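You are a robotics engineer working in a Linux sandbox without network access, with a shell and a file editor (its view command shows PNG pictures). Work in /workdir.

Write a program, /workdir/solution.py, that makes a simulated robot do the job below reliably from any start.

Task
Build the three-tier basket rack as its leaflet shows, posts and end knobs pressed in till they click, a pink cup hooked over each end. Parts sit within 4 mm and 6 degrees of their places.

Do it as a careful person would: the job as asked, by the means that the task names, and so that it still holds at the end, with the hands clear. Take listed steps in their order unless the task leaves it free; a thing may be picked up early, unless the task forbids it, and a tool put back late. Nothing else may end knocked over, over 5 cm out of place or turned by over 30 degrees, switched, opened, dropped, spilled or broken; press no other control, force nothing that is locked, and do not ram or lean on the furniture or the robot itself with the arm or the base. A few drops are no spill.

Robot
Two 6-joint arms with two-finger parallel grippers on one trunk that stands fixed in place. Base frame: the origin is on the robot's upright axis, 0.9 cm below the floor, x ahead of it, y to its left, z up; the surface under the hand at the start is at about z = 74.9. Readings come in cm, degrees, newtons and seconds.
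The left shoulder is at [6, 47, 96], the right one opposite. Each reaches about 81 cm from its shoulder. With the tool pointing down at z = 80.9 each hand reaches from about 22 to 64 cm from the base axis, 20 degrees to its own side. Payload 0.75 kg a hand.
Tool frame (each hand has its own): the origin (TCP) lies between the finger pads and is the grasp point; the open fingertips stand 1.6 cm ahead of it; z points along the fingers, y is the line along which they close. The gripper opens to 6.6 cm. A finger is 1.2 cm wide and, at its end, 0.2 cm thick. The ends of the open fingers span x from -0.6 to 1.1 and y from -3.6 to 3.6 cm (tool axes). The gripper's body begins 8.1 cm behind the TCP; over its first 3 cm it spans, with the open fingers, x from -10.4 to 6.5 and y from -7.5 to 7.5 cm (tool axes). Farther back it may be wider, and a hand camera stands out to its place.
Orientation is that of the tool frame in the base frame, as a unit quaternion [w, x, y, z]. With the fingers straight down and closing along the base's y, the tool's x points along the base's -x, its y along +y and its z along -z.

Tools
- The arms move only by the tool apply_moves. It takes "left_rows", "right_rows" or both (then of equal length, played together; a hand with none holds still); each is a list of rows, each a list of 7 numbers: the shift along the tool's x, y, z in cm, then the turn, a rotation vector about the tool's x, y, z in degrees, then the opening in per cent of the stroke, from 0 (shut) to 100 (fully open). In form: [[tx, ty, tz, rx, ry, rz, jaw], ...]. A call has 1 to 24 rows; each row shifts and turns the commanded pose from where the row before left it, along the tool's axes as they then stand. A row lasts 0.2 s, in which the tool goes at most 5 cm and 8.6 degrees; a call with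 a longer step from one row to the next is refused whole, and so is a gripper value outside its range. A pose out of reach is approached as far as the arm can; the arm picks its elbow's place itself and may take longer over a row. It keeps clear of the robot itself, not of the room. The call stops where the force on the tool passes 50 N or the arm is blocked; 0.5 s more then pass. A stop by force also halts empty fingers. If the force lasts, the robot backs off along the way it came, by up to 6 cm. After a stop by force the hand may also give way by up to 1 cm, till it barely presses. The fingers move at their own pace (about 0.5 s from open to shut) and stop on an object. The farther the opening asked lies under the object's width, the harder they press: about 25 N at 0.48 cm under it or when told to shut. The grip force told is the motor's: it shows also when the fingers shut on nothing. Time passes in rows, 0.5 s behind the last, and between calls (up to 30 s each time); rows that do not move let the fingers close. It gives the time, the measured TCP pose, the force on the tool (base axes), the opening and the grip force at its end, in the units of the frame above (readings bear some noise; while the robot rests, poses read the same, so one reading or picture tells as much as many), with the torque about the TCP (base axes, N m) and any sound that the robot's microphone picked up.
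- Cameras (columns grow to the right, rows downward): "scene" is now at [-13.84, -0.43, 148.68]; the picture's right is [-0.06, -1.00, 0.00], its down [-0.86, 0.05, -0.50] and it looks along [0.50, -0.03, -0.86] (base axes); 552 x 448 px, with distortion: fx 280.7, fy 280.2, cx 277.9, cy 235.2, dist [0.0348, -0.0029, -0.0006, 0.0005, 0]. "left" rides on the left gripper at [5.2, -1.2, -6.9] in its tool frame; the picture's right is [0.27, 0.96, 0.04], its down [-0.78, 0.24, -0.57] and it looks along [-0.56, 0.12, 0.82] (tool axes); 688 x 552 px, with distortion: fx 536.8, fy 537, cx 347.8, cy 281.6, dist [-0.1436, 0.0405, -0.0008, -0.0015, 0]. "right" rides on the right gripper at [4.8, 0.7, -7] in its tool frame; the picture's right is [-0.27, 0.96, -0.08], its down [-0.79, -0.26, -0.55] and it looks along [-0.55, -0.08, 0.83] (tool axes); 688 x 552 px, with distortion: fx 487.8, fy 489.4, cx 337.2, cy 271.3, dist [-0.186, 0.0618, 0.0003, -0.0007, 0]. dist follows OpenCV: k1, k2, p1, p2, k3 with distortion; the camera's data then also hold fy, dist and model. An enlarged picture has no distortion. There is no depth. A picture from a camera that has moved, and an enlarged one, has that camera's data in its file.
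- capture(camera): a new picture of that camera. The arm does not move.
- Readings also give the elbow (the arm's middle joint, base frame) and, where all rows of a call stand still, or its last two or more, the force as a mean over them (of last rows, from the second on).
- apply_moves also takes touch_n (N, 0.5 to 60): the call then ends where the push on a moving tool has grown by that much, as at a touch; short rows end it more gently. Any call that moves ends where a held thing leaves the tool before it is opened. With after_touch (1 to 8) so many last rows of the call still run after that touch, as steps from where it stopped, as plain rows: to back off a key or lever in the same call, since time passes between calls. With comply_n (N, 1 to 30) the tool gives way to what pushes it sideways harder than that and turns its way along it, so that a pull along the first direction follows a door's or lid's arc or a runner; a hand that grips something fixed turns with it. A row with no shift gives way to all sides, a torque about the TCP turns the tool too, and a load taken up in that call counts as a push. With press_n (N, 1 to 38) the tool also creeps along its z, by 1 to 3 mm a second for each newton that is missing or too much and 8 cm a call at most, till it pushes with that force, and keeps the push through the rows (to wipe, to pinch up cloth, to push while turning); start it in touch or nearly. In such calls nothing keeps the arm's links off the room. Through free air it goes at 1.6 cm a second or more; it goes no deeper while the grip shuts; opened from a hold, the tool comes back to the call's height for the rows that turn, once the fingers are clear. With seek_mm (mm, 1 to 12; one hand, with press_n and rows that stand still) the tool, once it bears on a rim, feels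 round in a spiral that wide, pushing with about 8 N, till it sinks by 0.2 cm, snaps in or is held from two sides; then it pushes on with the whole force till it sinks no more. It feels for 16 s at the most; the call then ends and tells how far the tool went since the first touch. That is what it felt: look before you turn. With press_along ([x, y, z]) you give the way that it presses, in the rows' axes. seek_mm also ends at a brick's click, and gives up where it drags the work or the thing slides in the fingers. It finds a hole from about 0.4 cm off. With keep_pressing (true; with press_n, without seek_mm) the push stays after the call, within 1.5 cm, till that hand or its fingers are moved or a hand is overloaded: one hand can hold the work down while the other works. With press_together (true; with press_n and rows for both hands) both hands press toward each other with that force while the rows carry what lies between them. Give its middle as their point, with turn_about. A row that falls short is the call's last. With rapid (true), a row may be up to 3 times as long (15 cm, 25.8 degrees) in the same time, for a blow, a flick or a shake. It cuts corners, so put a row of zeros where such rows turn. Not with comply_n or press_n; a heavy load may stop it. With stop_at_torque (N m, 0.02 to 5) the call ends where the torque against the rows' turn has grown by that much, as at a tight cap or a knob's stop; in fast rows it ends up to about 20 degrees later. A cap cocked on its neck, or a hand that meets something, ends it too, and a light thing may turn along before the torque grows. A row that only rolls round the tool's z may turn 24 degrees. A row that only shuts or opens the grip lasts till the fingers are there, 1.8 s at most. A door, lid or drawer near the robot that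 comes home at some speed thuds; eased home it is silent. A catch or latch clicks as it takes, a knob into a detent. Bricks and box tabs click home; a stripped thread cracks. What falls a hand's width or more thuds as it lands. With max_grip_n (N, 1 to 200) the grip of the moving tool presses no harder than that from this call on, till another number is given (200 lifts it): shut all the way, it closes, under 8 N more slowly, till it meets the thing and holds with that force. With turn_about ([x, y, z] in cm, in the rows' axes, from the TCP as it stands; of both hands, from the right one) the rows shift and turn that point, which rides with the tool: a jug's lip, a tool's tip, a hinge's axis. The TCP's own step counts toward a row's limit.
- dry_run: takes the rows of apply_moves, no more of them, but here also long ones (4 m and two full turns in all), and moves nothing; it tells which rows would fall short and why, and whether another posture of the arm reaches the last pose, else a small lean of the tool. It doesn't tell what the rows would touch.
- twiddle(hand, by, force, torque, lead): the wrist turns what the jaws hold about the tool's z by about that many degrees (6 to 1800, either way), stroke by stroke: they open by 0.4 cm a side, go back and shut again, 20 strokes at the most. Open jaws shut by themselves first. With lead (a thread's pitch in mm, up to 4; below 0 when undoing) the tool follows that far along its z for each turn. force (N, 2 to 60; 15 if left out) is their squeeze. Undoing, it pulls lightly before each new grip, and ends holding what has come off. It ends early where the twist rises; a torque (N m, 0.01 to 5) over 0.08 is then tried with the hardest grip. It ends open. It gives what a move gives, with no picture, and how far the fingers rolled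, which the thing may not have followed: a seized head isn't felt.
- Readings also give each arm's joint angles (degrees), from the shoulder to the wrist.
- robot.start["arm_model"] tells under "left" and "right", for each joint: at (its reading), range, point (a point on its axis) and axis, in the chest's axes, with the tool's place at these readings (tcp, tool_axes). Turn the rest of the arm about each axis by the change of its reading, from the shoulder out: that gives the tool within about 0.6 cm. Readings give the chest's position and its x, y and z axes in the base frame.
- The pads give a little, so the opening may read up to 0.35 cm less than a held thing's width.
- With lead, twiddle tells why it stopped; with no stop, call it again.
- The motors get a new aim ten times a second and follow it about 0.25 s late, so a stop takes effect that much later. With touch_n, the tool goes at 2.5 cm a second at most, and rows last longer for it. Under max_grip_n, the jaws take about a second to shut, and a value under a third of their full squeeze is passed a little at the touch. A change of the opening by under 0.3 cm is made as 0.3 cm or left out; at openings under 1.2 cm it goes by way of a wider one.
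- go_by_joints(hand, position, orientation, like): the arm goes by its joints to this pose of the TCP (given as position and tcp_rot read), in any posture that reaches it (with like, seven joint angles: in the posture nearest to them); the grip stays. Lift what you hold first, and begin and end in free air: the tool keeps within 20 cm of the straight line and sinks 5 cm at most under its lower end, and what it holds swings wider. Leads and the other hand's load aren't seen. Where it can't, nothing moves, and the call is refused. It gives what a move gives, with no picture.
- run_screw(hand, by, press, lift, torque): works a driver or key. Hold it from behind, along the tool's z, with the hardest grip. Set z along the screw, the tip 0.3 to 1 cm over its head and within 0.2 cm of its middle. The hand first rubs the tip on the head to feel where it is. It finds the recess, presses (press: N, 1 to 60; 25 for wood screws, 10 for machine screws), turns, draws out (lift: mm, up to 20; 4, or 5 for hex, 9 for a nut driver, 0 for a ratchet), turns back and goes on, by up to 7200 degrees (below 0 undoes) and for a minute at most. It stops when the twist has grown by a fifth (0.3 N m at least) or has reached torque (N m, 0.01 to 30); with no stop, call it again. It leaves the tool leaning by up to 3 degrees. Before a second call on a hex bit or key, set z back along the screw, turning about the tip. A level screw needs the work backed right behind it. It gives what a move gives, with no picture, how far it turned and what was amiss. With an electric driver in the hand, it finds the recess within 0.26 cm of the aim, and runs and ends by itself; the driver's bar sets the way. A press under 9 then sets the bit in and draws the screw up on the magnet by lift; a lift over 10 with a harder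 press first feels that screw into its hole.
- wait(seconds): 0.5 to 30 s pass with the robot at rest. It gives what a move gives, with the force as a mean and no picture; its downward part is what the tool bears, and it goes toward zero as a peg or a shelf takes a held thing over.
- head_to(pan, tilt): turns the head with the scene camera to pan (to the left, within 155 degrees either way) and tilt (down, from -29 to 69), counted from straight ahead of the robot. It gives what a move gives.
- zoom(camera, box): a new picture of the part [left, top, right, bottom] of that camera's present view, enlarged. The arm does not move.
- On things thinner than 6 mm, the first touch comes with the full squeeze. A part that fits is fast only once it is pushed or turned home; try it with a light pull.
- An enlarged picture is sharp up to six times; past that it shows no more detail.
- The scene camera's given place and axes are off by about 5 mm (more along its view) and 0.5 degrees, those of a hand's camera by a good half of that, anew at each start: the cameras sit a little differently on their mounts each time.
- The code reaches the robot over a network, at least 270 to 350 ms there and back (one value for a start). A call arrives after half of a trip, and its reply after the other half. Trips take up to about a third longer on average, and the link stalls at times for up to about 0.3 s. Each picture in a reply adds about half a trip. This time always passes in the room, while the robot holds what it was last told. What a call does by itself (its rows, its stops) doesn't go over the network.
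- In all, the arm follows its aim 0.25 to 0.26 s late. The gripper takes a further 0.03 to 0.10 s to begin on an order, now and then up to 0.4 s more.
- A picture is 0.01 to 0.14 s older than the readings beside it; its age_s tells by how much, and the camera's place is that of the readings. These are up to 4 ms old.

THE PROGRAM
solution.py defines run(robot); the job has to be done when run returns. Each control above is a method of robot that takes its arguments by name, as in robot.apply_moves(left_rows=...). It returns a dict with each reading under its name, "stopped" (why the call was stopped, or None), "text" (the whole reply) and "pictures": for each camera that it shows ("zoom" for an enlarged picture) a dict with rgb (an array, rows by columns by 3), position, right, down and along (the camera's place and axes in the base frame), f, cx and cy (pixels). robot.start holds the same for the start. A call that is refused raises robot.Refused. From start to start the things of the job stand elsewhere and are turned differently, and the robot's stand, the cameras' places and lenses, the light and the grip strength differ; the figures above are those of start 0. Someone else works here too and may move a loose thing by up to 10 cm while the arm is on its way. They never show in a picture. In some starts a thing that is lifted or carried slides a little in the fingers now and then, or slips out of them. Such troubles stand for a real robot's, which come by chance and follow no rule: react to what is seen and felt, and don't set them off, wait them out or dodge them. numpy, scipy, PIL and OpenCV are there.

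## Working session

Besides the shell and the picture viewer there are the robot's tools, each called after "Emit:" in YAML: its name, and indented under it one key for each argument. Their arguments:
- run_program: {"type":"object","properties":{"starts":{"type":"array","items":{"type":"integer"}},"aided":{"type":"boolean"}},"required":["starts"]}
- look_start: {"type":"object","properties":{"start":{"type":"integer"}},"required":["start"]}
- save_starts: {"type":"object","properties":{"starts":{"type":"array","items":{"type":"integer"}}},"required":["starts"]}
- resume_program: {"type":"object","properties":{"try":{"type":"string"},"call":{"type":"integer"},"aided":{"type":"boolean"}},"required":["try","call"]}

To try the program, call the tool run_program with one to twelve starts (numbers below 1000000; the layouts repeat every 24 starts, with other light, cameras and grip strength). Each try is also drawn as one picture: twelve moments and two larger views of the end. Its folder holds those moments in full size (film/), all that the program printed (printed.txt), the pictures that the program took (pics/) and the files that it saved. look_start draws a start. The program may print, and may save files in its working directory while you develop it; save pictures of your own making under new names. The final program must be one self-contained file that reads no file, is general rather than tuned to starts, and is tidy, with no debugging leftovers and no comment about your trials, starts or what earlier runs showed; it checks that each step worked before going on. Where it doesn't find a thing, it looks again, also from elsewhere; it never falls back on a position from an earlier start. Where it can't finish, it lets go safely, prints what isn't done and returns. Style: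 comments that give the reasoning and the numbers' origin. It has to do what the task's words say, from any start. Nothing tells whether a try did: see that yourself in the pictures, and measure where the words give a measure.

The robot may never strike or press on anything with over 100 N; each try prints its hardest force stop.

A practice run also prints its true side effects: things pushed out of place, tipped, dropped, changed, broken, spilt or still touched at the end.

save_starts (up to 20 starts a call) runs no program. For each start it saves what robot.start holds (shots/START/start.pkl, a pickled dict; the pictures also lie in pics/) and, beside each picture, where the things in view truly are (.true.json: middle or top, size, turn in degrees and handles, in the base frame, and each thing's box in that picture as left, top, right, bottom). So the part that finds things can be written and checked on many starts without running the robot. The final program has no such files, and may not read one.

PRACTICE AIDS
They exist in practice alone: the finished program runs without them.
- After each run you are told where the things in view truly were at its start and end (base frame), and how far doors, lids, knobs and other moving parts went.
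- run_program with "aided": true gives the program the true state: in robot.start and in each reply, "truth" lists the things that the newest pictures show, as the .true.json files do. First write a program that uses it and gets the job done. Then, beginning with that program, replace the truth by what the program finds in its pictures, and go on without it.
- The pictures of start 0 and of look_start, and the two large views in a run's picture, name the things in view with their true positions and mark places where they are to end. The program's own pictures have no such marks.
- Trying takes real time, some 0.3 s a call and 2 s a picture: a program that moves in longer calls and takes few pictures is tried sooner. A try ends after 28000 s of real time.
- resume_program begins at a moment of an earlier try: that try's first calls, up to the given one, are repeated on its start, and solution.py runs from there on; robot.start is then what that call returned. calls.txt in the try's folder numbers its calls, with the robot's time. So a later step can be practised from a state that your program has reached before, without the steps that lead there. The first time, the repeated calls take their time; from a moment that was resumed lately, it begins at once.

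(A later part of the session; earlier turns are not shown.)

View /tmp/m.png

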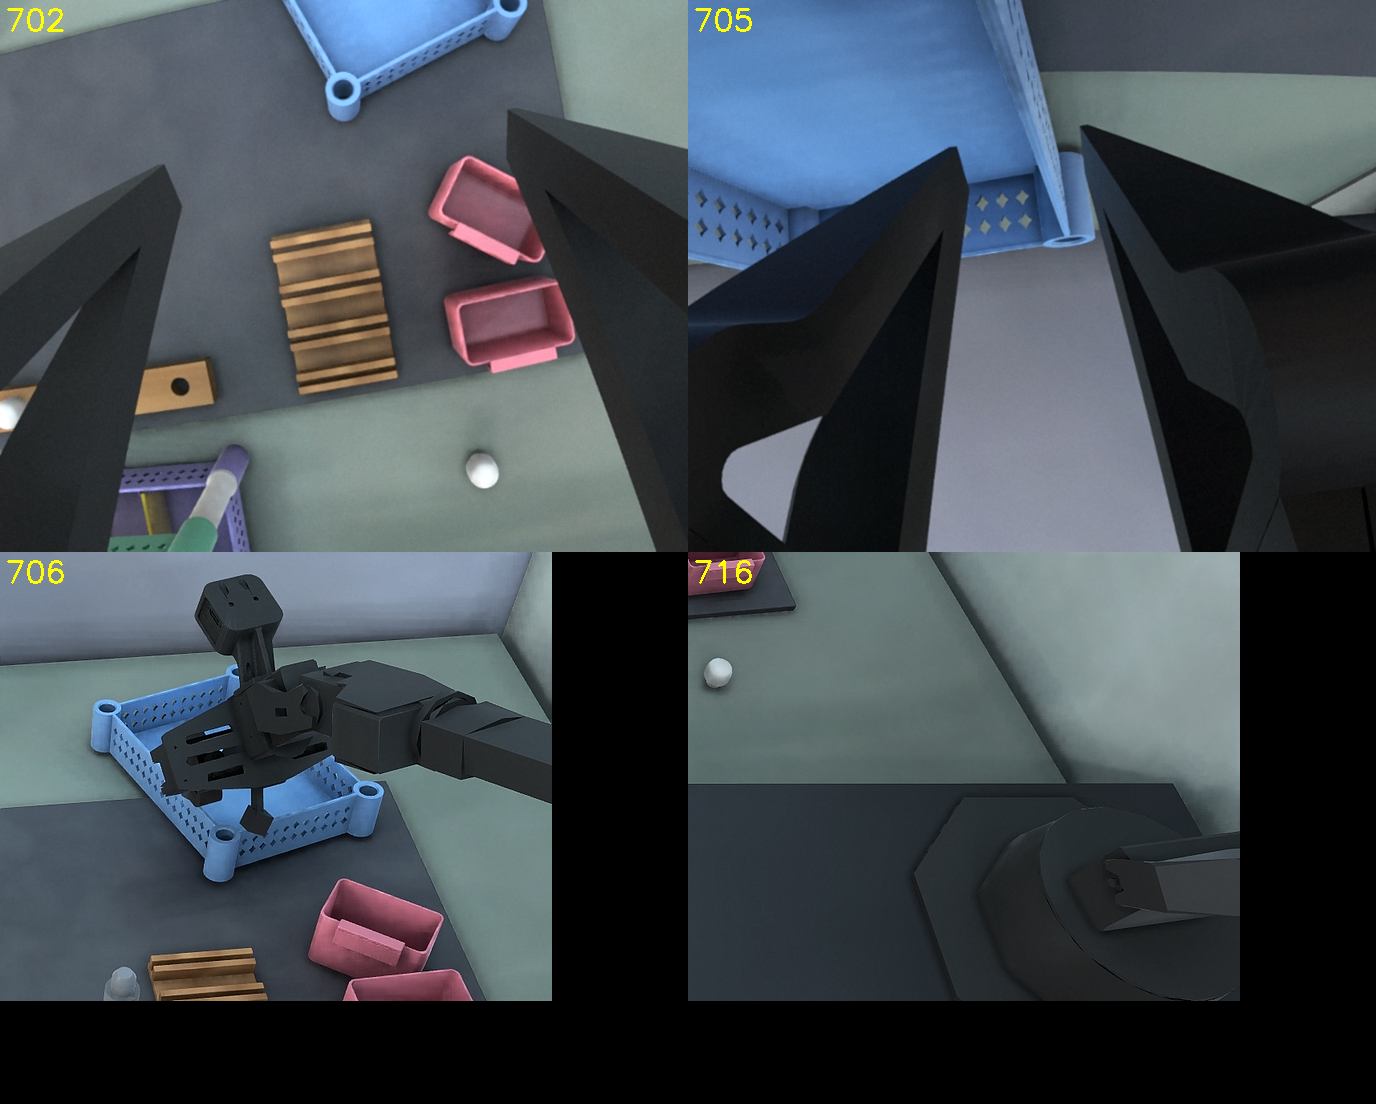

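```bash
cd /workdir; cat src/50_bench.py
```

```text
# ----------------------------------------------------------------------------
# The bench: what stands on it, and how the arms get about without touching it.
# ----------------------------------------------------------------------------

KIT = {"purple": 1, "green": 1, "blue": 1, "cup": 2, "divider": 4, "long post": 4, "short post": 4, "knob": 4}
MIDDLE = np.array([45, 0, SURFACE])  # of the place of work
MAT = 1.0  # the thickness of the mat that the kit is laid out on
# The robot's own platform and the middle of its front edge, as its cameras show them.
BRINK = np.array([17.5, 0, 83.5])
PLATFORM = Convex(BRINK + corners((-38, 0), (-70, 70), (-20, 0)))


class Bench:
    def __init__(self, link):
        self.link = link
        self.arms = [Arm(link, side) for side in ("left", "right")]
        self.things, self.fences, self.holders = [], [], []
        self.scale, self.table = 1.0, SURFACE - MAT
        self.deck = Thing(Shape("platform", 1.0, [corners((-38, 0), (-70, 70), (-4, 0))], []), pose(BRINK))
        self.head = self.mat = self.mat_edge = self.table_edge = None
        self.size_flaw, self.calibration = Flaws([0.04]), []
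        self.last_seen = dict.fromkeys(KIT, MIDDLE)
        self.misgivings = []  # poses of the tools at which something went wrong
        self.suspects = []  # places where something may have been taken for a part
        self.dice = np.random.default_rng(0)

    @property
    def brink(self):
        return self.deck.T[:3, 3]

    def loose(self, *kinds):
        return [t for t in self.things if t.parent is None and not t.fitted and t.shape.kind in (kinds or KIT)]

    def ground(self, x, y):
        """The height at which a thing would rest: on the table, the mat or a basket's floor."""
        on_mat = self.mat is None or self.mat.distance(np.array([x, y, self.table + MAT / 2])) < 0
        floors = [t.world[2, 3] - Basket.DEPTH * self.scale for t in self.things if isinstance(t.shape, Basket)
                  and (abs(put(inv(t.world), [x, y, t.world[2, 3]]))[:2] < t.shape.sockets[0, :2]).all()]
        return max(floors + [self.table + MAT * on_mat])

    def within_work(self, point):
        """Parts lie on the mat, before it or close beside it; what lies farther out belongs to other work."""
        x, y, _ = put(inv(self.mat_edge), point)
        ends = put(inv(self.mat_edge), self.mat.points)[:, 1]
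        return x < 40 and ends.min() - 14 < y < ends.max() + 11

    def credible(self, thing):
        """Behind the fences, white paper and labels can pass for posts and knobs."""
        fenced = any(fence.distance(thing.middle + 12 * Z) < 0 for fence in self.fences)
        suspect = any(norm(thing.middle - spot) < 3 for spot in self.suspects)
        return self.within_work(thing.middle) and not suspect and not (fenced and thing.shape.tint is None)

    def clashes(self, thing):
        """A socket's rim in bright light can pass for a knob, but no part lies inside another."""
        return any(piece.distance(thing.middle) < 0.1 for other in self.things for piece in other.pieces)

    # --- getting to know the robot and the place

    def prepare(self):
        for arm in self.arms:
            self.find_camera(arm)
        for pan, tilt in ((0, 52), (3, 49), (-3, 55)):
            try:
                return self.measure(Head(self.link, pan, tilt))
            except Setback as setback:
                print(f"Setback: {setback}")
                self.park()
        raise Setback("the place of work cannot be made out")

    def measure(self, head):
        self.head, self.things, self.calibration = head, [], []
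        self.scale, self.table, self.mat = 1.0, SURFACE - MAT, None
        for arm in self.arms:
            arm.flaws = Flaws(FLAW_SPREAD)
        sights = self.find_baskets()
        # Till the small parts are known, the arms stay above the tallest of them.
        self.holders = [Convex(corners((20, 75), (-55, 45), (self.table, self.table + 10)))]
        self.fence_in()
        self.calibrate(sights, 7)
        self.table = self.things[0].T[2, 3] - self.things[0].shape.height - MAT
        picture = head.survey()
        # The calibrated world lies up to 1 cm off the robot's own, so the platform is measured like the rest.
        self.deck.expect(pose(self.find_verge(picture, BRINK, 56)[0, 3] * X + BRINK[2] * Z))
        self.find_mat(picture)
        self.find_table_edge()
        self.take_stock(picture)
        self.fence_in()
        self.look_closer()

    def find_camera(self, arm):
        """Parks the arm, and on the way finds how its camera really sits, from the fingers' outlines."""
        arm.resync()
        pictures = [arm.picture()]
        for aims in np.array_split(arm.sweep([arm.aim, arm.home]), 3):
            arm.play(aims, STROKE)
            pictures.append(arm.picture())
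        arm.tool.expect(arm.tool.T)
        locate([Sight(picture, arm.tool) for picture in pictures], 0.8)
        arm.camera.expect(arm.camera.T)

    def find_baskets(self):
        """Gives a sight of each basket, and finds from the first one's size that of the kit, roughly."""
        picture, sights = self.head.overview(), []
        for kind in Basket.COLOURS:
            for factor in (1.0, 0.95, 1.05):
                shape = Basket(kind, self.scale * factor)
                basket, _ = next(self.head.search(picture, shape, lambda: self.things, CELLS, self.ground), (None, 0))
                if basket:
                    break
            else:
                raise Setback(f"the {kind} basket is nowhere to be seen")
            eye = self.head.view.T[:3, 3]
            # The first basket stands well within the mat, so it tells the cameras what is level.
            lean = 2.0 if self.things else 0.03
            basket.expect(pose(basket.T[:3, 3]) @ spun(heading(basket.T[:3, 0])), [4, 4, 4, lean, lean, 3])
            sights.append(Sight(self.head.zoom([basket]), basket))
            locate(sights[-1:], 2.0)
            if not self.things:
                factor = (eye[2] - SURFACE) / (eye[2] - basket.T[2, 3] + basket.shape.height)
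                self.scale = basket.shape.scale * factor
                basket.shape, basket.T[:3, 3] = Basket(kind, self.scale), eye + factor * (basket.T[:3, 3] - eye)
                refine(sights)
                basket.prior[:3, 3] = basket.T[:3, 3]
            print(kind, basket.T[:3, 3], round(sights[-1].support, 2), self.scale)  # DEV
            self.things.append(basket)
        return sights

    def calibrate(self, overhead, views):
        """Fits the errors of the scene camera and the arms to its sights of baskets and to their views of them."""
        head, baskets = self.head.view, [sight.thing for sight in overhead]
        # The task gives the scene camera's error as about 5 mm, more along its view, and 0.5 degrees.
        head.expect(head.T, [0.5, 0.5, 0.8, 0.5, 0.5, 0.5])
        for sight in overhead:
            self.keep_for_calibration([sight])
        self.fit_errors(50.0)
        for arm in self.arms:
            poses = self.viewpoints(arm, [basket.T[:3, 3] for basket in baskets], (20, 36), 60)
            lacking = views
            for _ in range(min(2 * views, len(poses))):
                # Next comes the pose that the arm is least sure of.
                effects = [arm.flaw_effects(T) / PLAY[:, None] for T in poses]
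                self.travel(arm, poses.pop(np.argmax([np.trace(H @ arm.flaws.cov @ H.T) for H in effects])), STROKE)
                picture, effects = arm.picture(), arm.flaw_effects(arm.reading())
                arm.tool.expect(arm.tool.T, effects @ arm.flaws.cov @ effects.T + np.diag(PLAY ** 2))
                sights = [s for s in (Sight(picture, basket, [arm.tool]) for basket in baskets) if s.draw() > 60]
                locate(sights, 2.5)
                print(arm.side, 'cal', gap(arm.tool.prior, arm.tool.T), [round(s.support, 2) for s in sights], round(self.scale, 4))  # DEV
                sights = [sight for sight in sights if sight.support > 0.7]
                if sum(sight.count for sight in sights) > 150:
                    self.keep_for_calibration(sights, arm)
                    self.fit_errors(1.5)
                    lacking -= 1
                arm.refresh()
                if not lacking:
                    break
            if lacking > views / 3:
                raise Setback(f"the {arm.side} hand's camera does not make out the baskets")
        head.expect(head.T)
        print('calibrated', round(self.scale, 4), [round(float(np.median(abs(s.misses()[0]))), 1) for s in self.calibration])  # DEV
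        # The baskets will move; the kept pictures go on showing copies that stay.
        for basket in baskets:
            twin = copy.copy(basket)
            for sight in self.calibration:
                sight.thing = twin if sight.thing is basket else sight.thing
            basket.expect(basket.T)
        self.park()

    def keep_for_calibration(self, sights, arm=None):
        """Hangs a picture on the errors that are sought.

        Pictures cannot tell a larger kit from nearer cameras, but the arms' known
        steps can: so the kit's size enters as a stretch of all the cameras' places.
        """
        picture = sights[0].picture
        W = picture.world
        stretch = np.r_[(W[:3, 3] - MIDDLE) @ W[:3, :3], 0, 0, 0][:, None]
        if arm is None:
            picture.parent = Flawed(pose(), self.size_flaw, stretch, self.head.view)
        else:
            tool = Frame(pose(), PLAY, Flawed(arm.reading(), arm.flaws, arm.flaw_effects(arm.reading())))
            picture.parent = Flawed(arm.camera.T, self.size_flaw, stretch, tool)
            tool.T = inv(tool.parent.T) @ W @ inv(picture.parent.T)
        self.calibration += sights

    def fit_errors(self, tolerance):
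        adjust(self.calibration, tolerance, rounds=2)
        factor = 1 / (1 + self.size_flaw.values[0])
        self.scale *= factor
        self.size_flaw.values[:] = 0
        for sight in self.calibration:
            sight.points = sight.points * factor
        for thing in dict.fromkeys([sight.thing for sight in self.calibration] + self.things):
            thing.shape = shape_of(thing.shape.kind, self.scale)
            thing.T[:3, 3] = MIDDLE + factor * (thing.T[:3, 3] - MIDDLE)
        for each in self.arms:
            each.refresh()

    def find_verge(self, picture, near, length):
        """The straight edge where the table meets something dark: the mat beyond it, or what lies before it."""
        facing = 0 if near[0] > 28 else 180
        verge = Thing(Verge(length), pose(near) @ spun(facing), [8, 0.01, 0.01, 0.01, 0.01, 8])
        sights = self.sights([picture], [verge])
        for sight in sights:
            sight.slide(8, [verge.T @ spun(yaw) for yaw in np.arange(-9, 9.1, 0.4)])
        adjust(sights, 200.0)
        refine(sights)
        print('verge', verge.T[:3, 3], heading(verge.T[:3, 0]), [(round(s.support, 2), s.count) for s in sights])  # DEV
        if support(sights) < 0.5:
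            raise Setback("the edges of the bare table are not to be seen")
        return verge.T @ spun(facing)

    def find_mat(self, picture):
        self.mat_edge = self.find_verge(picture, [39, 0, self.table], 56)
        # Its ends lie where the step from bright to dark gives out.
        ys = np.arange(-60, 60, 0.25)
        before, behind = (picture.colours(picture.pixels(put(self.mat_edge, corners([x], ys, [0])))).mean(1)
                          for x in (-0.7, 0.4))
        dark = ys[ndimage.median_filter(behind < 0.65 * before, 9) & (before > 0.6 * self.head.grey.mean())]
        run = max(np.split(dark, np.flatnonzero(np.diff(dark) > 9) + 1), key=len)
        print('mat ends', run[0], run[-1])  # DEV
        self.mat = Convex(put(self.mat_edge, corners((0, 36), (run[0], run[-1]), (-1, MAT))))

    def find_table_edge(self):
        """The platform hides the table's front edge from the scene camera, so the hands look for it."""
        # The table reaches at least as far as the scene camera sees it over the platform.
        view = self.head.view
        edges = [pose(view.at_height(view.pixels(self.brink), self.table)[0])]
        for arm in self.arms:
            self.travel(arm, pose([25, 12 * arm.sign, 98], turn(-90 * arm.sign * Z) @ DOWN), STROKE)
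            picture = arm.picture()
            uv = picture.pixels(corners(range(23, 33), range(-20, 21), [self.table]))
            arm.grey = np.median(picture.colours(uv[picture.shows(uv) & (uv[:, 1] < 0.3 * picture.size[1])]), axis=0)
            if len(edges) < 2:
                with contextlib.suppress(Setback):
                    edges.append(self.find_verge(picture, [self.brink[0] + 1.5, 0, self.table], 36))
        self.table_edge = edges[-1]

    def fence_in(self):
        """Fences keep the arms off all that is not of the kit: the leaflet, and whatever stands around."""
        z = self.table
        outlines = [put(t.world, t.shape.points) for t in self.things if t.shape.tint is not None or t.sunk]
        leftmost = max(outlines[:3], key=lambda points: points[:, 1].mean())
        low, high = np.vstack(outlines).min(0), np.vstack(outlines).max(0)
        back, middle = leftmost[:, 0].max() + 0.5, leftmost[:, 1].mean()
        self.fences = [Convex(corners(*ranges)) for ranges in (
            ((0, 130), (-90, 90), (z - 30, z)), ((back, 130), (middle - 30, 90), (z, z + 30)),
            ((high[0] + 4, 130), (-90, 90), (z, z + 26)), ((44, 130), (high[1] + 13, 99), (z, z + 26)),
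            ((25, 130), (-99, min(low[1] - 9, -49)), (z, z + 26)), ((0, 130), (-99, min(low[1] - 14, -60)), (z, 150)))]
        self.fences += [Convex(PLATFORM.points + self.brink - BRINK)] + [self.mat] * (self.mat is not None)

    # --- looking

    def screens(self, picture):
        """All that may hide a thing in the picture; first asked for before the arms move on."""
        if picture.robot is None:
            picture.robot = []
            for arm in self.arms:
                limbs = [arm.tool] if arm.camera in picture.chain() else arm.limbs()
                picture.robot += [Thing(limb.shape, limb.world) for limb in limbs]
        return self.things + picture.robot + [self.deck]

    def sights(self, pictures, things):
        out = [Sight(picture, thing, self.screens(picture)) for picture in pictures for thing in things]
        return [sight for sight in out if sight.draw() >= 10]

    def look_from(self, arm, T):
        self.travel(arm, T, STROKE)
        picture = arm.picture()
        self.screens(picture)
        return picture.detached()

    def viewpoints(self, arm, targets, distances, count):
        """Poses, drawn at random and well clear of things, from which the hand's camera sees a target."""
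        view = unit([0.5, 0, 1.2] - arm.camera.T[:3, 3])
        poses = []
        for _ in range(60 * count):
            tip, lean, spin = self.dice.uniform([0, 0, -180], [360, 45, 180])
            R = turn(toward(tip) * lean) @ turn(Z * spin) @ DOWN
            target = targets[self.dice.integers(len(targets))]
            T = pose(target - R @ (arm.camera.T[:3, 3] + view * self.dice.uniform(*distances)), R)
            if (R @ view)[2] < -0.55 and arm.strain(T) < 0.6 and self.clearance(arm, T, STROKE, far=4) >= 4:
                poses.append(T)
                if len(poses) == count:
                    break
        return poses

    def take_stock(self, picture, kinds=tuple(KIT)):
        """Checks the loose things against a picture, and searches it for those that are missing."""
        known = functools.partial(self.screens, picture)
        for thing in self.loose(*kinds):
            whole, T = Sight(picture, thing).draw(border=-1000), thing.T
            for sight in self.sights([picture], [thing]):
                if len(sight.points) > 0.6 * whole:
                    loosen(thing, 0.5)
                    refine([sight])
                    stain = self.head.stain(picture, thing.shape.kind, shaded=True)
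                    if self.head.merit(sight, stain) < 0.72 * fair_merit(thing):
                        self.lose(thing)
                    thing.expect(thing.T if norm(gap(T, thing.T)[:3]) > 0.3 else T)
        # What is plain to see is taken first, so that it is known when a hand goes to look at the rest.
        doubtful, cells = {}, [cell for cell in CELLS if self.within_work([*cell, self.table])]
        for kind in filter(self.missing, kinds):
            offers = self.head.search(picture, shape_of(kind, self.scale), known, cells, self.ground, self.credible)
            offers = (offer for offer in offers if self.credible(offer[0]))
            for thing, worth in offers:
                sure = 0.65 if kind not in Pegged.LENGTHS else 0.88 if picture.parent is self.head.view else 1.0
                if worth < sure or not thing.sunk and (thing.shape.tint is None or thing.T[2, 2] < 0.9):
                    doubtful[kind] = itertools.chain([(thing, worth)], offers)
                    break
                self.admit(thing)
                if not self.missing(kind):
                    break
        if picture.parent is self.head.view:
            self.map_holders(picture)
        for kind, offers in doubtful.items():
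            for thing, _ in itertools.islice(offers, self.missing(kind) + 2):
                if self.study(thing, picture) and not self.clashes(thing):
                    self.admit(thing)
                if not self.missing(kind):
                    break

    def missing(self, kind):
        return KIT[kind] - sum(thing.shape.kind == kind for thing in self.things)

    def admit(self, thing):
        # A divider looks much the same either way up.
        thing.expect(thing.T @ pose(R=turn(180 * X * (isinstance(thing.shape, Divider) and thing.T[2, 2] < 0))))
        self.things.append(thing)
        self.last_seen[thing.shape.kind] = thing.middle

    def lose(self, thing):
        print('   lost', thing.shape.kind, thing.middle)  # DEV
        self.things = [other for other in self.things if other is not thing]
        self.last_seen[thing.shape.kind] = thing.middle

    def study(self, thing, first):
        """Looks at a doubtful thing from two more sides; tells whether it is there, and finds how it lies."""
        middle, shape, eyes = thing.middle, thing.shape, [first.world[:3, 3]]
        # Parts that are still missing may stand anywhere, as tall as a long post.
        options = [(arm, T) for arm in self.arms for T in self.viewpoints(arm, [middle], (20, 28), 20)
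                   if T[2, 3] > self.table + 16]
        pieces = [piece for other in self.things if other is not thing for piece in other.pieces]
        pictures = [first]

        def novelty(option):
            eye = (option[1] @ option[0].camera.T)[:3, 3]
            points = put(thing.T, shape.cloud[::5])
            seen = 1 - hidden(pieces, eye, points + unit(eye - points), 0.3).mean()
            return seen ** 2 * min(angle(eye - middle, other - middle) for other in eyes)

        for _ in range(2 if options else 0):
            arm, T = max(options, key=novelty)
            options = [option for option in options if option[0] is arm]
            picture = self.look_from(arm, T)
            # Far from where they were calibrated, the cameras disagree by a millimetre or two.
            picture.expect(picture.T, [0.1, 0.1, 0.1, 0.01, 0.01, 0.01])
            pictures.append(picture)
            eyes.append(picture.T[:3, 3])
        sights = [Sight(picture, thing, self.screens(picture)) for picture in pictures]
        # One outline tells neither which end is which, nor whether the thing lies on another.
        turns = [thing.T[:3, :3]] + [thing.T[:3, :3] @ turn(180 * X)] * (isinstance(shape, Pegged) and not thing.sunk)
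        if shape.kind == "knob" and not thing.sunk:
            turns += [np.eye(3)] + [T[:3, :3] for T in stances(shape)[1][1][::2]]
        best = (-1.0, thing.T)
        for nearer in (0, 1.8, -1.2, 3.6):
            for R in turns:
                thing.expect(pose(middle + nearer * unit(eyes[0] - middle) - R @ shape.middle, R))
                loosen(thing, 0.7)
                locate(sights, 1.5, tries=2)
                # From above a knob looks the same either way up, but the wrong way it would float.
                afloat = abs(put(thing.T, shape.points)[:, 2].min() - self.ground(*thing.middle[:2]))
                best = max(best, (support(sights) - 0.15 * min(afloat, 0.6), thing.T), key=lambda fit: fit[0])
            if best[0] > 0.72:
                break
        thing.expect(best[1])
        refine(sights)
        print('studied', thing.middle, round(angle(thing.T[:3, 2], Z)), round(heading(thing.T[:3, 2])), round(support(sights), 2), nearer, [round(s.support, 2) for s in sights])  # DEV
        return support(sights) > 0.68 and len(pictures) > 1 and not mistaken(thing, sights)

    def look_around(self):
        """Takes stock with the scene camera, and searches with the hands' cameras for what that does not show."""
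        self.park()
        self.take_stock(self.head.survey())
        self.look_closer()
        self.suspects = []

    def look_closer(self):
        spots = list(corners((29, 45, 60), (-36, -18, 0, 16, 32), [self.table + MAT]))
        spots += [np.array([*self.last_seen[kind][:2], self.table + MAT]) for kind in filter(self.missing, KIT)]
        while spots and any(map(self.missing, KIT)):
            kinds = list(filter(self.missing, KIT))
            spot = spots.pop(np.argmin(norm(spots - self.last_seen[kinds[0]], axis=1)))
            arm = self.arms[int(spot[1] < 0)]
            poses = self.viewpoints(arm, [spot], (30, 44), 25)
            if poses:
                steepest = max(poses, key=lambda T: unit((T @ arm.camera.T)[:3, 3] - spot)[2])
                self.take_stock(self.look_from(arm, steepest), kinds)

    def map_holders(self, picture):
        """A holder stands where wood is seen both at the height of its top and, unless hidden, at its foot."""
        wood = self.head.stain(picture, "wood")
        xs, ys = np.arange(30, 66, 0.2), np.arange(-50, 42, 0.2)
        top, foot = (corners(xs, ys, [self.table + MAT + z]) for z in (1.6 * self.scale, 0.3))
        covered = ndimage.binary_dilation(wood | silhouette(picture, self.things), iterations=2)
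        seen = [ndimage.map_coordinates(mask, picture.pixels(points).T[::-1], order=0).reshape(len(xs), -1)
                for mask, points in ((wood, top), (covered, foot))]
        mask = ndimage.binary_closing(ndimage.binary_opening(seen[0] & seen[1]), np.ones((3, 3)), iterations=5)
        self.holders = [Patch(top.reshape(len(xs), -1, 3), mask)] if mask.any() else []

    # --- getting about

    def room(self, balls, ignore=(), far=3.0, more=()):
        """The least distance of balls (x, y, z, radius) from all things and some more, up to far."""
        groups = [(balls, self.fences + self.holders)]
        for thing in [*self.things, *more]:
            if thing not in ignore:
                near = balls[norm(balls[:, :3] - thing.middle, axis=1) - balls[:, 3] < thing.shape.radius + far]
                groups += [(near, thing.bulk)] if len(near) else []
        for near, pieces in groups:
            for piece in pieces:
                nearer = near[norm(near[:, :3] - piece.centre, axis=1) - near[:, 3] < piece.radius + far]
                if len(nearer):
                    far = min(far, (piece.distance(nearer[:, :3]) - nearer[:, 3]).min())
                    if far < -1:
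                        return far
        return far

    def clearance(self, arm, T, width, ignore=(), far=3.0, loaded=False):
        """The room around the arm at tool pose T, with what it holds if loaded."""
        balls = arm.balls(T, width)
        if loaded and arm.held:
            balls = np.vstack([balls, np.pad(put(T @ arm.held.T, arm.held.shape.cloud), ((0, 0), (0, 1)))])
        limbs = [limb for other in self.arms if other is not arm and other.held for limb in other.limbs()]
        return self.room(balls, [arm.held, *ignore], far, limbs)

    def route(self, arm, goal, width):
        """Aims that lead to the goal 4 cm clear of things, but for where the way begins and ends."""
        room_at = functools.partial(self.clearance, arm, width=width, far=4, loaded=True)
        ends = [(T, room_at(T)) for T in (arm.tool.T, goal)]
        least = min(0.1, ends[0][1] - 0.4)

        def climb(reading, level, back):
            """Readings up to a level, drawn toward the robot by back or as far as that needs, with a halt there."""
            out, rise = [], level - reading[2, 3]
            for height in np.linspace(0, rise, int(rise / 3.9) + 2)[1:]:
                q = np.clip(arm.joints(pose([-min(height, back), 0, height]) @ reading), JOINT_LOW, JOINT_HIGH)
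                fold = max(0, 46 - q[2])
                out.append(arm.links(q + [0, -fold / 2, fold, 0, -fold / 2, 0])[0])
            return out + out[-1:]

        def needed(T):
            return min([3.9] + [room - np.clip(room / 2, 0.2, 0.7) + 0.4 * max(0, norm((T - end)[:2, 3]) - 2)
                                for end, room in ends])

        last, best = arm.reading_for(goal), (-2.5, None, None)
        levels = [max(arm.aim[2, 3], last[2, 3]) + more for more in (0, 4, 8, 12, 17, 23, 30)]
        for back, level in [(0, 0), *itertools.product((0, 3), levels)]:
            stops = climb(arm.aim, level, back) + climb(last, level, 0)[::-1] if level else []
            aims, rooms, spare = arm.sweep([arm.aim, *stops, last]), [ends[0][1]], 0.0
            for T in arm.trail(aims):
                rooms.append(room_at(T))
                spare = min(spare, rooms[-1] - needed(T)) if rooms[-1] > least else -np.inf
                if spare <= best[0]:
                    break
            else:
                best = (spare, aims, rooms)
            if spare >= 0:
                break
        spare, aims, rooms = best
        if spare < -0.6: print('   tight route', round(spare, 2), [round(r, 2) for _, r in ends])  # DEV
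        if aims is None:
            raise Setback(f"there is no clear way for the {arm.side} arm")
        # Within 2 cm of things the arm goes at a third of its pace.
        return [aim for k, (a, b) in enumerate(zip([arm.aim] + aims, aims))
                for aim in (between(a, b, 1.4) if min(rooms[k:k + 2]) < 2 else [b])]

    def travel(self, arm, goal, opening=None):
        """One arm works at a time; the other waits at home, unless it holds something out."""
        if goal is not arm.home:
            self.park(but=arm)
        arm.resync()
        arm.play(self.route(arm, goal, max(arm.width, opening or 0)), opening)

    def park(self, but=None):
        for arm in self.arms:
            if not (arm is but or arm.at_home or arm.held):
                self.travel(arm, arm.home)

    def best_pose(self, arm, poses, width, ignore=(), bound=np.inf, lift=5.0, taking=None):
        """The cheapest of the tool's poses, by the arm's ease and the room around it, and its cost."""
        costs = []
        for T in poses:
            cost = arm.strain(T) if T[2, 3] - 9 * T[2, 2] > self.table + 4 else np.inf
            if cost < bound:
                q = arm.joints(T)
                cost = max(cost, arm.strain(raised(T, lift))) + (q[3] / 160) ** 2 + (q[5] / 400) ** 2
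                cost += sum(0.5 for bad in self.misgivings if abs((T - bad)[:3] * [1, 1, 1, 0.12]).max() < 0.4)
            costs.append(cost)
        best = (bound, None)
        for k in np.argsort(costs):
            if costs[k] >= best[0]:
                break
            room = self.clearance(arm, poses[k], width, ignore, far=1.0)
            if taking and room > 0.05:
                # On their way in the fingertips may pass close over a holder, but must not catch on it.
                room = min(room, 2 * self.clearance(arm, poses[k], taking.shape.girth, [taking], far=0.5),
                           *(self.clearance(arm, pose(height * way_out(poses[k])) @ poses[k], width, [taking], 1.0)
                             for height in (1.5, 3, 5)))
            if room < 0.05:
                continue
            # The robot keeps its hand 6 mm off the platform, going by its uncorrected readings.
            balls = arm.balls(raised(arm.reading_for(poses[k]), -1), width)
            room = min(room, (PLATFORM.distance(balls[:, :3]) - balls[:, 3]).min() - 0.6)
            cost = costs[k] + (1 - room) ** 4
            if room > 0.05 and cost < best[0]:
                # Beyond the fingers the hand's shape is known less well, and it sways more.
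                body = self.room(arm.balls(poses[k], width)[len(arm.finger_cloud):], [arm.held, *ignore], 2.5)
                cost += (1 - body / 2.5) ** 2
                best = min(best, (cost, poses[k]), key=lambda pair: pair[0])
        return best
```

```bash
cd /workdir; sed -n 70,120p exp/core.py; cat src/30_vision.py | sed -n 1,373p
```

```text
        except EOFError: break
        if n is None or k<=n: best=(k,b)
    print('checkpoint',best[0]); return renew(_U(io.BytesIO(best[1])).load())
def replies(run,ns):
    f=open(rundir(run)+'/rec.pkl','rb'); out={}
    for n in range(max(ns)+1):
        x=pickle.load(f)
        if n in ns: out[n]=full(x[2])
    return [out[n] for n in ns]
def at(b,run,ns):
    """pictures of calls ns, with the builder's arms set to the last readings before the last of them"""
    f=open(rundir(run)+'/rec.pkl','rb'); out=[]; B=b.bench
    for n in range(max(ns)+1):
        x=pickle.load(f)[2]
        if 'left_position' in x: b.link.state=x
        if n in ns and x.get('pictures'):
            k,p=list(full(x)['pictures'].items())[0]
            a={'left':B.arms[0],'right':B.arms[1]}.get(k)
            out.append(Picture(p,a.camera,a.grey) if a else Picture(p,B.head.view,B.head.grey))
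    for a in B.arms: a.refresh()
    return out

def renew(b):
    B=b.bench
    for t in B.things: t.shape=shape_of(t.shape.kind,B.scale)
    for a in B.arms: a.body.shape.pieces=tuple(a.body.shape.pieces); a.refresh(); a.__dict__.setdefault('forearm',Shape('forearm',1.0,[lathe([(3.5,0),(3.5,FOREARM)])],[]))
    B.__dict__.setdefault('suspects',[]); B.__dict__.setdefault('deck',Thing(Shape('platform',1.0,[corners((-38,0),(-70,70),(-4,0))],[]),pose(BRINK))); b.__dict__.setdefault('laid_out',[]); return b
def aims(b,run,n0,n1):
    """advance the arms' aims by the rows of calls n0+1..n1"""
    f=open(rundir(run)+'/rec.pkl','rb')
    for n in range(n1+1):
        name,kw,x=pickle.load(f)
        for a in b.bench.arms:
            if n>n0:
                for r in kw.get(a.side+'_rows',[]): a.aim=a.aim@nudge(np.array(r[:6]))

def first_state(run):
    """builder at the first checkpoint, and its first survey picture (arms parked)"""
    k,_=pickle.load(open(rundir(run)+'/ck.pkl','rb'))
    with contextlib.redirect_stdout(io.StringIO()): b=ck(run,k)
    f=open(rundir(run)+'/rec.pkl','rb'); tiles=[]
    while len(tiles)<6:
        name,kw,x=pickle.load(f)
        if 'left_position' in x: b.link.state=x
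        tiles=tiles+[x] if name=='zoom' and kw['box'][2]-kw['box'][0]==138 else []
    for a in b.bench.arms: a.refresh(); a.aim=a.home
    b.bench.head.hues=dict(HUES)
    return b,b.bench.head.join([full(x)['pictures']['zoom'] for x in tiles])

def walk(run,ns):
    """yields (n, builder at the last checkpoint before n with the readings of n, pictures n-1 and n)"""
# ----------------------------------------------------------------------------
# Vision. Everything is measured the same way: a shape's edges are drawn into
# the pictures, and the poses are shifted till they lie on the edges seen there.
# ----------------------------------------------------------------------------

# Neighbouring samples of one edge err together, so each is trusted to 2 pixels
# only, although an edge is found to about a quarter of a pixel.
EDGE_SIGMA = 2.0


class Frame:
    """An uncertain pose within a parent frame (None: the world)."""

    effects = np.eye(6)

    def __init__(self, T, spread=None, parent=None):
        self.parent = parent
        self.expect(T, spread)

    def expect(self, T, spread=None):
        """spread: six standard deviations or a covariance, in own axes; None fixes the pose."""
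        self.T, self.prior = T.copy(), T.copy()
        self.cov = self.info = None
        if spread is not None:
            spread = np.asarray(spread, float)
            self.cov = np.diag(spread ** 2) if spread.ndim == 1 else spread
            self.info = np.linalg.inv(self.cov)

    @property
    def world(self):
        return self.T if self.parent is None else self.parent.world @ self.T

    def chain(self):
        return [self] + (self.parent.chain() if self.parent else [])

    @property
    def unknown(self):
        return self

    def lack(self):
        return gap(self.T, self.prior)

    def move(self, step):
        self.T = self.T @ nudge(step)


class Flaws:
    """Small unknown errors that several frames share."""

    def __init__(self, spread):
        self.values, self.cov = np.zeros(len(spread)), np.diag(np.square(spread))
        self.info = np.linalg.inv(self.cov)

    def lack(self):
        return -self.values

    def move(self, step):
        self.values = self.values + step


class Flawed(Frame):
    """A frame that flaws move off its reading; effects (6 rows) tells how."""

    def __init__(self, reading, flaws, effects, parent=None):
        self.reading, self.flaws, self.effects, self.parent = reading, flaws, effects, parent

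    @property
    def T(self):
        return self.reading @ nudge(self.effects @ self.flaws.values)

    @property
    def unknown(self):
        return self.flaws


class Thing(Frame):
    """A frame with a shape."""

    def __init__(self, shape, T, spread=None, parent=None):
        super().__init__(T, spread, parent)
        self.shape = shape
        self.sunk = False  # it stands in its wooden holder, which hides its foot
        self.fitted = False  # it has become a part of the rack
        self.clicked = False
        self.origin = None  # the seat that it was taken from

    @property
    def pieces(self):
        return placed(self.shape.pieces, tuple(self.world.flat))

    @property
    def bulk(self):
        """What the hands keep off. They come and go from above, so they must not get under a tier."""
        return placed(self.shape.columns if self.fitted else self.shape.pieces, tuple(self.world.flat))

    @property
    def middle(self):
        return put(self.world, self.shape.middle)


class Picture(Frame):
    """A picture; as a frame it is its camera (x right, y down, z along the view)."""

    def __init__(self, data, camera=None, grey=None):
        axes = squared(np.array([data["right"], data["down"], data["along"]]).T)
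        super().__init__(pose() if camera else pose(data["position"], axes), parent=camera)
        raw = data["rgb"].astype(np.float32)
        self.rgb = cv2.GaussianBlur(raw, (0, 0), 0.7)
        self.size = np.array(raw.shape[1::-1])
        self.f = np.array([data["f"], data.get("fy", data["f"])])
        self.c = np.array([data["cx"], data["cy"]])
        self.dist = np.array(data.get("dist", np.zeros(5)), float)
        self.grain = max(0.5, 1.5 * float(np.median(abs(raw - self.rgb))))
        self.grey = grey  # the bare table's colour in this camera
        self.robot = None  # the robot's parts, where they were when it was taken
        self.stains, self._slopes = {}, {}

    def detached(self):
        """Takes the picture off its camera, so that it keeps its pose when the arm moves on."""
        T, self.parent = self.world, None
        self.expect(T)
        return self

    def hsv(self):
        """Hue, strength and light, with the table's grey as white, which undoes the colour cast."""
        return cv2.split(cv2.cvtColor(self.rgb / np.float32(self.grey), cv2.COLOR_RGB2HSV))

    def project(self, local):
        """Pixels of points in the camera's axes, by OpenCV's lens model."""
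        x = local[..., :2] / np.maximum(local[..., 2:], 0.3)
        u, v = x[..., :1], x[..., 1:]
        r2 = np.minimum(u * u + v * v, 1.6)
        k1, k2, p1, p2, _ = self.dist
        skew = np.concatenate([2 * p1 * u * v + p2 * (r2 + 2 * u * u), p1 * (r2 + 2 * v * v) + 2 * p2 * u * v], -1)
        return (x * (1 + k1 * r2 + k2 * r2 * r2) + skew) * self.f + self.c

    def pixels(self, points):
        return self.project(put(inv(self.world), points))

    def rays(self, uv):
        K = np.array([[self.f[0], 0, self.c[0]], [0, self.f[1], self.c[1]], [0, 0, 1]])
        x = cv2.undistortPoints(np.array(uv, float).reshape(-1, 1, 2), K, self.dist).reshape(-1, 2)
        return unit(np.c_[x, np.ones(len(x))]) @ self.world[:3, :3].T

    def at_height(self, uv, z):
        rays, eye = self.rays(uv), self.world[:3, 3]
        return eye + rays * (z - eye[2]) / rays[:, 2:]

    def shows(self, uv, border=4):
        return ((uv > border) & (uv < self.size - 1 - border)).all(axis=-1)

    def colours(self, uv):
        uv = np.asarray(uv, np.float32)
        grid = uv.reshape(len(uv), -1, 2)
        return cv2.remap(self.rgb, grid, None, cv2.INTER_LINEAR,
                         borderMode=cv2.BORDER_REPLICATE).reshape(*uv.shape[:-1], 3)

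    def per_cm(self, point):
        return self.f[0] / max(put(inv(self.world), point)[2], 5.0)

    def slopes(self, tint):
        """Edge directions at half size, all clear edges counting alike.

        With a tint they point to where that colour fades. Without, either side
        may be the brighter one, so the angle is doubled.
        """
        key = None if tint is None else tuple(tint)
        if key not in self._slopes:
            image = cv2.GaussianBlur(self.rgb if tint is None else self.rgb @ tint, (0, 0), 1.1)
            gx, gy = (cv2.Sobel(image, cv2.CV_32F, *d) / 8 for d in ((1, 0), (0, 1)))
            floor = 0.5 + 0.4 * self.grain
            if tint is None:
                field = np.dstack([(gx * gx - gy * gy).sum(2), 2 * (gx * gy).sum(2)])
                field /= ((gx * gx + gy * gy).sum(2) + 3 * floor ** 2)[..., None]
            else:
                field = -np.dstack([gx, gy]) / (np.hypot(gx, gy) + floor)[..., None]
            self._slopes[key] = np.ascontiguousarray(cv2.GaussianBlur(field, (0, 0), 0.8)[::2, ::2])
        return self._slopes[key]


class Sight:
    """The edges of one thing as one picture should show them."""

    def __init__(self, picture, thing, screens=()):
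        self.picture, self.thing = picture, thing
        self.screens = [other for other in screens if other is not thing]
        self.support, self.count = 0.0, 0

    @property
    def tolerance(self):
        """The miss in pixels that still counts as a match; the shapes are good to about 0.4 mm."""
        return float(np.clip(0.04 * self.picture.per_cm(self.thing.middle), 1.3, 2.0))

    def draw(self, T=None, border=4):
        picture = self.picture
        T = self.thing.world if T is None else T
        eye = picture.world[:3, 3]
        points, along, outward = self.thing.shape.edges(put(inv(T), eye))
        M = inv(picture.world) @ T
        uv = picture.project(put(M, points))
        keep = picture.shows(uv, border) & (put(M, points)[:, 2] > 4)
        if self.thing.sunk:
            keep &= ~self.thing.shape.buried(points)
        ray = unit(put(T, self.thing.shape.middle) - eye)
        pieces = [piece for other in self.screens
                  if norm(np.cross(ray, other.middle - eye)) < other.shape.radius + 1.5 * self.thing.shape.radius
                  for piece in other.pieces]
        # The line of sight ends 3 mm short, so that a thing is not hidden by what it merely touches.
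        world = put(T, points[keep])
        keep[keep] = ~hidden(pieces, eye, world + 0.3 * unit(eye - world), 0.06)
        self.points, self.uv = points[keep], uv[keep]
        tangent = unit(picture.project(put(M, self.points + 0.01 * along[keep])) - self.uv)
        self.normal = np.c_[tangent[:, 1], -tangent[:, 0]]
        out = picture.project(put(M, self.points + 0.01 * outward[keep])) - self.uv
        self.normal[(out * self.normal).sum(1) < 0] *= -1
        return len(self.points)

    def scores(self, reach, field):
        """How well the drawn edges match at each shift (in steps of 2 pixels) up to reach.

        field holds the picture's slopes and, as a third layer or not at all, where it has the thing's colour.
        """
        r = int(reach / 2) + 1
        cells, inner = (np.round((self.uv - k * self.normal) / 2).astype(int) for k in (0, 2))
        low, high = cells.min(0) - 2, cells.max(0) + 3
        n = self.normal
        if self.thing.shape.tint is None:
            n = np.c_[n[:, 0] ** 2 - n[:, 1] ** 2, 2 * n[:, 0] * n[:, 1]]
        template = np.zeros((*(high - low)[::-1], field.shape[2]), np.float32)
        np.add.at(template[..., :2], tuple((cells - low).T[::-1]), n)
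        np.add.at(template[..., 2:], tuple((inner - low).T[::-1]), 0.6)
        window = cv2.warpAffine(field, np.c_[np.eye(2), r - low], tuple(int(v) for v in high - low + 2 * r),
                                flags=cv2.INTER_NEAREST)
        _, score, _, at = cv2.minMaxLoc(cv2.matchTemplate(window, template, cv2.TM_CCORR))
        return score / (len(cells) + 10), 2.0 * (np.array(at) - r)

    def slide(self, reach_cm, poses=(None,)):
        """Finds the thing roughly: the best of the poses, slid about in the picture."""
        reach = reach_cm * self.picture.per_cm(self.thing.middle)
        best = (0.0, None, None)
        for T in poses:
            if self.draw(T, border=-reach / 2) < 12:
                continue
            score, shift = self.scores(reach, self.picture.slopes(self.thing.shape.tint))
            if score > best[0]:
                best = (score, T, shift)
        score, T, shift = best
        if shift is None:
            self.points = self.points[:0]
        else:
            self.draw(T, border=-reach / 2)
            self.found, self.weight = self.uv + shift, np.ones(len(self.uv))
        return score, T

    def snap(self, reach):
        """Finds each edge sample's edge within reach pixels along its normal."""
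        if not self.draw():
            return
        steps = np.arange(-reach - 1, reach + 1.01, 0.5)
        line = self.uv[:, None] + steps[None, :, None] * self.normal[:, None]
        side = 1.5 * self.normal[:, None, ::-1] * [1, -1]
        colours = sum(self.picture.colours(line + k * side) for k in (-1, 0, 1)) / 3
        fall = colours[:, :-2] - colours[:, 2:]
        tint = self.thing.shape.tint
        fall = norm(fall, axis=2) / 1.4 if tint is None else fall @ tint
        before, here, after, steps = fall[:, :-2], fall[:, 1:-1], fall[:, 2:], steps[2:-2]
        least = 0.6 + 0.6 * self.picture.grain
        peaks = np.where((here >= before) & (here > after) & (here > least), here, 0.0)
        # The root keeps a strong edge nearby from outbidding the thing's own, weaker one.
        pick = np.arange(len(peaks)), (np.sqrt(peaks) * np.exp(-0.5 * (steps / reach) ** 2)).argmax(1)
        bend = np.minimum(before[pick] - 2 * here[pick] + after[pick], -1e-6)
        offset = steps[pick[1]] + 0.25 * np.clip((before[pick] - after[pick]) / bend, -1, 1)
        self.found = self.uv + offset[:, None] * self.normal
        self.weight = np.minimum(peaks[pick] / (3 * least), 1.0)

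    def misses(self):
        """Each sample's miss in pixels, its place in the world and the miss's gradient there."""
        world = put(self.thing.world, self.points)
        uv = self.picture.pixels(world[None] + np.vstack([np.zeros(3), 0.01 * np.eye(3)])[:, None])
        miss = ((uv - self.found) * self.normal).sum(2)
        return miss[0], world, (miss[1:] - miss[0]).T / 0.01


def unknowns(sights):
    found = dict.fromkeys(frame.unknown for s in sights for frame in s.thing.chain() + s.picture.chain())
    return [unknown for unknown in found if unknown.info is not None]


def adjust(sights, tolerance, rounds=3):
    """Robust Gauss-Newton steps on all that is uncertain behind the sights."""
    slots, size = {}, 0
    for unknown in unknowns(sights):
        slots[unknown] = slice(size, size + len(unknown.info))
        size += len(unknown.info)
    for _ in range(rounds if size else 0):
        A, b = np.zeros((size, size)), np.zeros(size)
        for unknown, slot in slots.items():
            A[slot, slot] = unknown.info
            b[slot] = unknown.info @ unknown.lack()
        for sight in sights:
            if not len(sight.points):
                continue
            miss, world, slope = sight.misses()
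            J = np.zeros((len(miss), size))
            for sign, chain in ((1, sight.thing.chain()), (-1, sight.picture.chain())):
                for frame in chain:
                    if frame.unknown in slots:
                        W = frame.world
                        moment = np.radians(np.cross(world - W[:3, 3], slope))
                        own = np.c_[slope @ W[:3, :3], moment @ W[:3, :3]]
                        J[:, slots[frame.unknown]] += sign * own @ frame.effects
            weight = sight.weight / (1 + (miss / tolerance) ** 2) ** 2 / EDGE_SIGMA ** 2
            A += J.T @ (J * weight[:, None])
            b -= J.T @ (miss * weight)
        cov = np.linalg.inv(A)
        step = cov @ b
        for unknown, slot in slots.items():
            unknown.move(step[slot])
            unknown.cov = cov[slot, slot]


def refine(sights, reaches=(7, 4, 2.5, 2.5)):
    """Fits the sights' frames, and notes the share of each sight's edges that was found."""
    for reach in reaches:
        for sight in sights:
            sight.snap(reach)
        adjust(sights, 0.6 * reach)
    for sight in sights:
        sight.count = len(sight.points)
        if sight.count:
            # Without a tint any edge counts, and grain alone makes faint ones: these count less.
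            worth = sight.weight if sight.thing.shape.tint is None else np.minimum(2 * sight.weight, 1)
            sight.support = float(np.mean(worth * (abs(sight.misses()[0]) < sight.tolerance)))


def support(sights):
    return sum(s.support * s.count for s in sights) / (sum(s.count for s in sights) + 5)


def locate(sights, reach_cm, tries=10, enough=0.88):
    """Fits from several first guesses, drawn from the frames' spreads, and keeps the best.

    One fit alone can settle a little way along a wall, where most edges still match.
    """
    frames = unknowns(sights)
    first = [frame.T.copy() for frame in frames]
    expected = sum(sight.draw() for sight in sights)
    fullest = sorted(sights, key=lambda sight: len(sight.points))[-1:]
    dice = np.random.default_rng(1)
    best = (-np.inf, first)
    for attempt in range(tries):
        for frame, T in zip(frames, first):
            scatter = np.linalg.cholesky(np.linalg.inv(frame.info)) @ dice.normal(size=6)
            frame.T = T @ nudge(scatter * (attempt > 2))
        if attempt:
            # A sight that shows little may slide to the wrong place, so every other guess does without those.
            leading = sights if attempt % 2 else fullest
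            for sight in leading:
                sight.slide(reach_cm)
            adjust(leading, 200.0)
        refine(sights, (12, 8, 5, 3) if attempt else (6, 4, 3))
        share = support(sights) * min(1, sum(sight.count for sight in sights) / (0.8 * expected + 1))
        strain = sum(gap(f.prior, f.T) @ f.info @ gap(f.prior, f.T) for f in frames)
        if share - 0.002 * strain > best[0]:
            best = (share - 0.002 * strain, [frame.T.copy() for frame in frames])
        if best[0] > enough:
            break
    for frame, T in zip(frames, best[1]):
        frame.T = T
    refine(sights, (3, 2.5))
```

```bash
cd /workdir; exp/lg 025_start32 0 100 | cut -c1-200 | head -60; grep -h -i "blue\|green\|purple" runs/025_start32/*.txt | head -5; ls runs/025_start32
```

```text
 19 ? purple 0.7 [54.75 5.09 75.63] 1
 20 purple [53.32 4.91 79.49] 1.0 0.956104416021061
 20 ? green 0.83 [58.54 30.53 77.06] 1
 21 green [58.6 30.54 78.71] 0.98 0.956104416021061
 21 ? blue 0.72 [73.61 -22.39 77.04] 4
 22 blue [70.37 -22.28 80.96] 0.73 0.956104416021061
 24 left cal [-0.15 0.12 0.04 -0.31 -0.59 0.29] [0.99] 0.9659
 27 left cal [-0.07 -0.02 -0. 0.07 -0.14 0.12] [1.0, 1.0] 0.965
 29 left cal [-0. 0.01 -0.03 -0.03 0.02 -0.] [0.99] 0.9697
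 32 left cal [0.09 -0.02 -0.18 0.27 0.05 -0.01] [0.99, 0.81] 0.9696
 35 left cal [-0.07 -0. -0. 0.12 -0.13 -0.02] [1.0, 0.99, 0.49] 0.9673
 37 left cal [-0.07 0. -0.01 0. 0.05 0.07] [0.97, 0.93] 0.966
 40 left cal [0.02 0. -0.01 -0. 0. 0.01] [0.99] 0.9658
 43 right cal [0.51 0.87 -0.6 -2.23 1.22 0.9] [0.98, 0.75] 0.9654
 45 right cal [0.03 -0.16 -0.08 0.76 -0.48 -0.07] [0.93] 0.9665
 47 right cal [-0. -0.02 -0.02 -0.02 -0.07 -0.04] [0.88] 0.9663
 50 right cal [-0. 0.01 -0.04 0.05 0.01 0.01] [0.84, 0.84, 0.96] 0.9663
 53 right cal [0.01 -0. -0.02 -0.03 -0.01 -0.02] [1.0] 0.9667
 56 right cal [-0. 0.01 -0.02 0.02 -0.02 -0.] [0.79, 0.94] 0.9669
 58 right cal [-0. -0. -0.02 -0.03 0.01 -0.] [0.98] 0.9667
 58 calibrated 0.9669 [0.2, 0.2, 0.4, 0.3, 0.2, 0.2, 0.3, 0.3, 0.5, 0.2, 0.4, 0.2, 0.5, 0.2, 0.3, 0.5, 0.3, 0.3, 0.3, 0.6, 0.3, 0.2, 0.6, 0.2, 0.2]
 65 verge [18.07 0. 83.5] -179.69749273467866 [(1.0, 150)]
 65 verge [38.6 -0.04 73.3] 6.134594752580751 [(1.0, 150)]
 65 mat ends -40.25 43.25
 67 verge [17.26 -0.01 73.3] -179.74247070584076 [(0.99, 105)]
 70 ? cup 1.0 [46.25 -31.28 76.94] 0
 70 ? cup 0.99 [54.49 -30.46 76.83] 0
 70 ? divider 1.0 [42.83 -18.87 76.67] 0
 70 ? divider 1.0 [53.28 -17.75 76.67] 1
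 70 ? divider 0.89 [48.7 -18.75 76.67] 0
 70 ? divider 0.74 [49.66 -19.41 74.29] 90
 70 ? long post 1.0 [42.16 25.25 79.24] 0
 70 ? long post 0.99 [44.2 32.09 79.23] 0
 70 ? long post 0.97 [48.96 23.22 79.24] 0
 70 ? long post 0.95 [41.76 36.49 79.24] 0
 70 ? short post 1.0 [37.3 34.06 78.17] 0
 70 ? short post 1.0 [39.71 29.64 78.17] 0
 70 ? short post 1.0 [44.53 20.81 78.17] 0
 70 ? short post 0.88 [46.57 27.63 78.17] 0
 70 ? knob 1.0 [42.43 -0.97 76.14] 0
 70 ? knob 1.0 [41.45 8.65 76.14] 0
 70 ? knob 0.97 [41.94 3.84 76.14] 0
 70 ? knob 1.0 [37.38 11.83 75.65] 97
 75 studied [47.46 -18.65 75.98] 89 6 0.59 3.6 [0.69, 0.48, 0.69]
 81 studied [46.54 27.62 78.19] 0 -163 0.93 0 [0.92, 0.98, 0.95]
 87 studied [37.49 11.84 75.49] 95 65 0.95 0 [1.0, 0.95, 0.95]
 90 ? divider 1.0 [46.06 -18.54 76.68] 2
 90 site [28.17 1. 77.94] brink [18.07 0. 83.5] gap 1.618560148037293
 90 TAKE knob t=218.8 left cost 3.40 open 3.2 tilt 23 [37.49 11.84 75.49] -> [30.42 33.96 74.61] [-38. 39. 95. -31. 48. 98.]
 95 seen [0.05 0. -0.05] [2.79 -0.14 -0.93] [(0.92, 100), (1.0, 96)]
 99 at pick [-0.07 0.06 0.11] [0.09 0.35 -0.17] [-5.2 3.9 5.5]
 100 shut 2.19 2.42
  19    ? purple 0.7 [54.75  5.09 75.63] 1
  20 purple [53.32  4.91 79.49] 1.0 0.956104416021061
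  20    ? green 0.83 [58.54 30.53 77.06] 1
  21 green [58.6  30.54 78.71] 0.98 0.956104416021061
  21    ? blue 0.72 [ 73.61 -22.39  77.04] 4
calls.txt
ck.pkl
film
film.png
log.txt
pics
printed.txt
rec.pkl
solution.py
```

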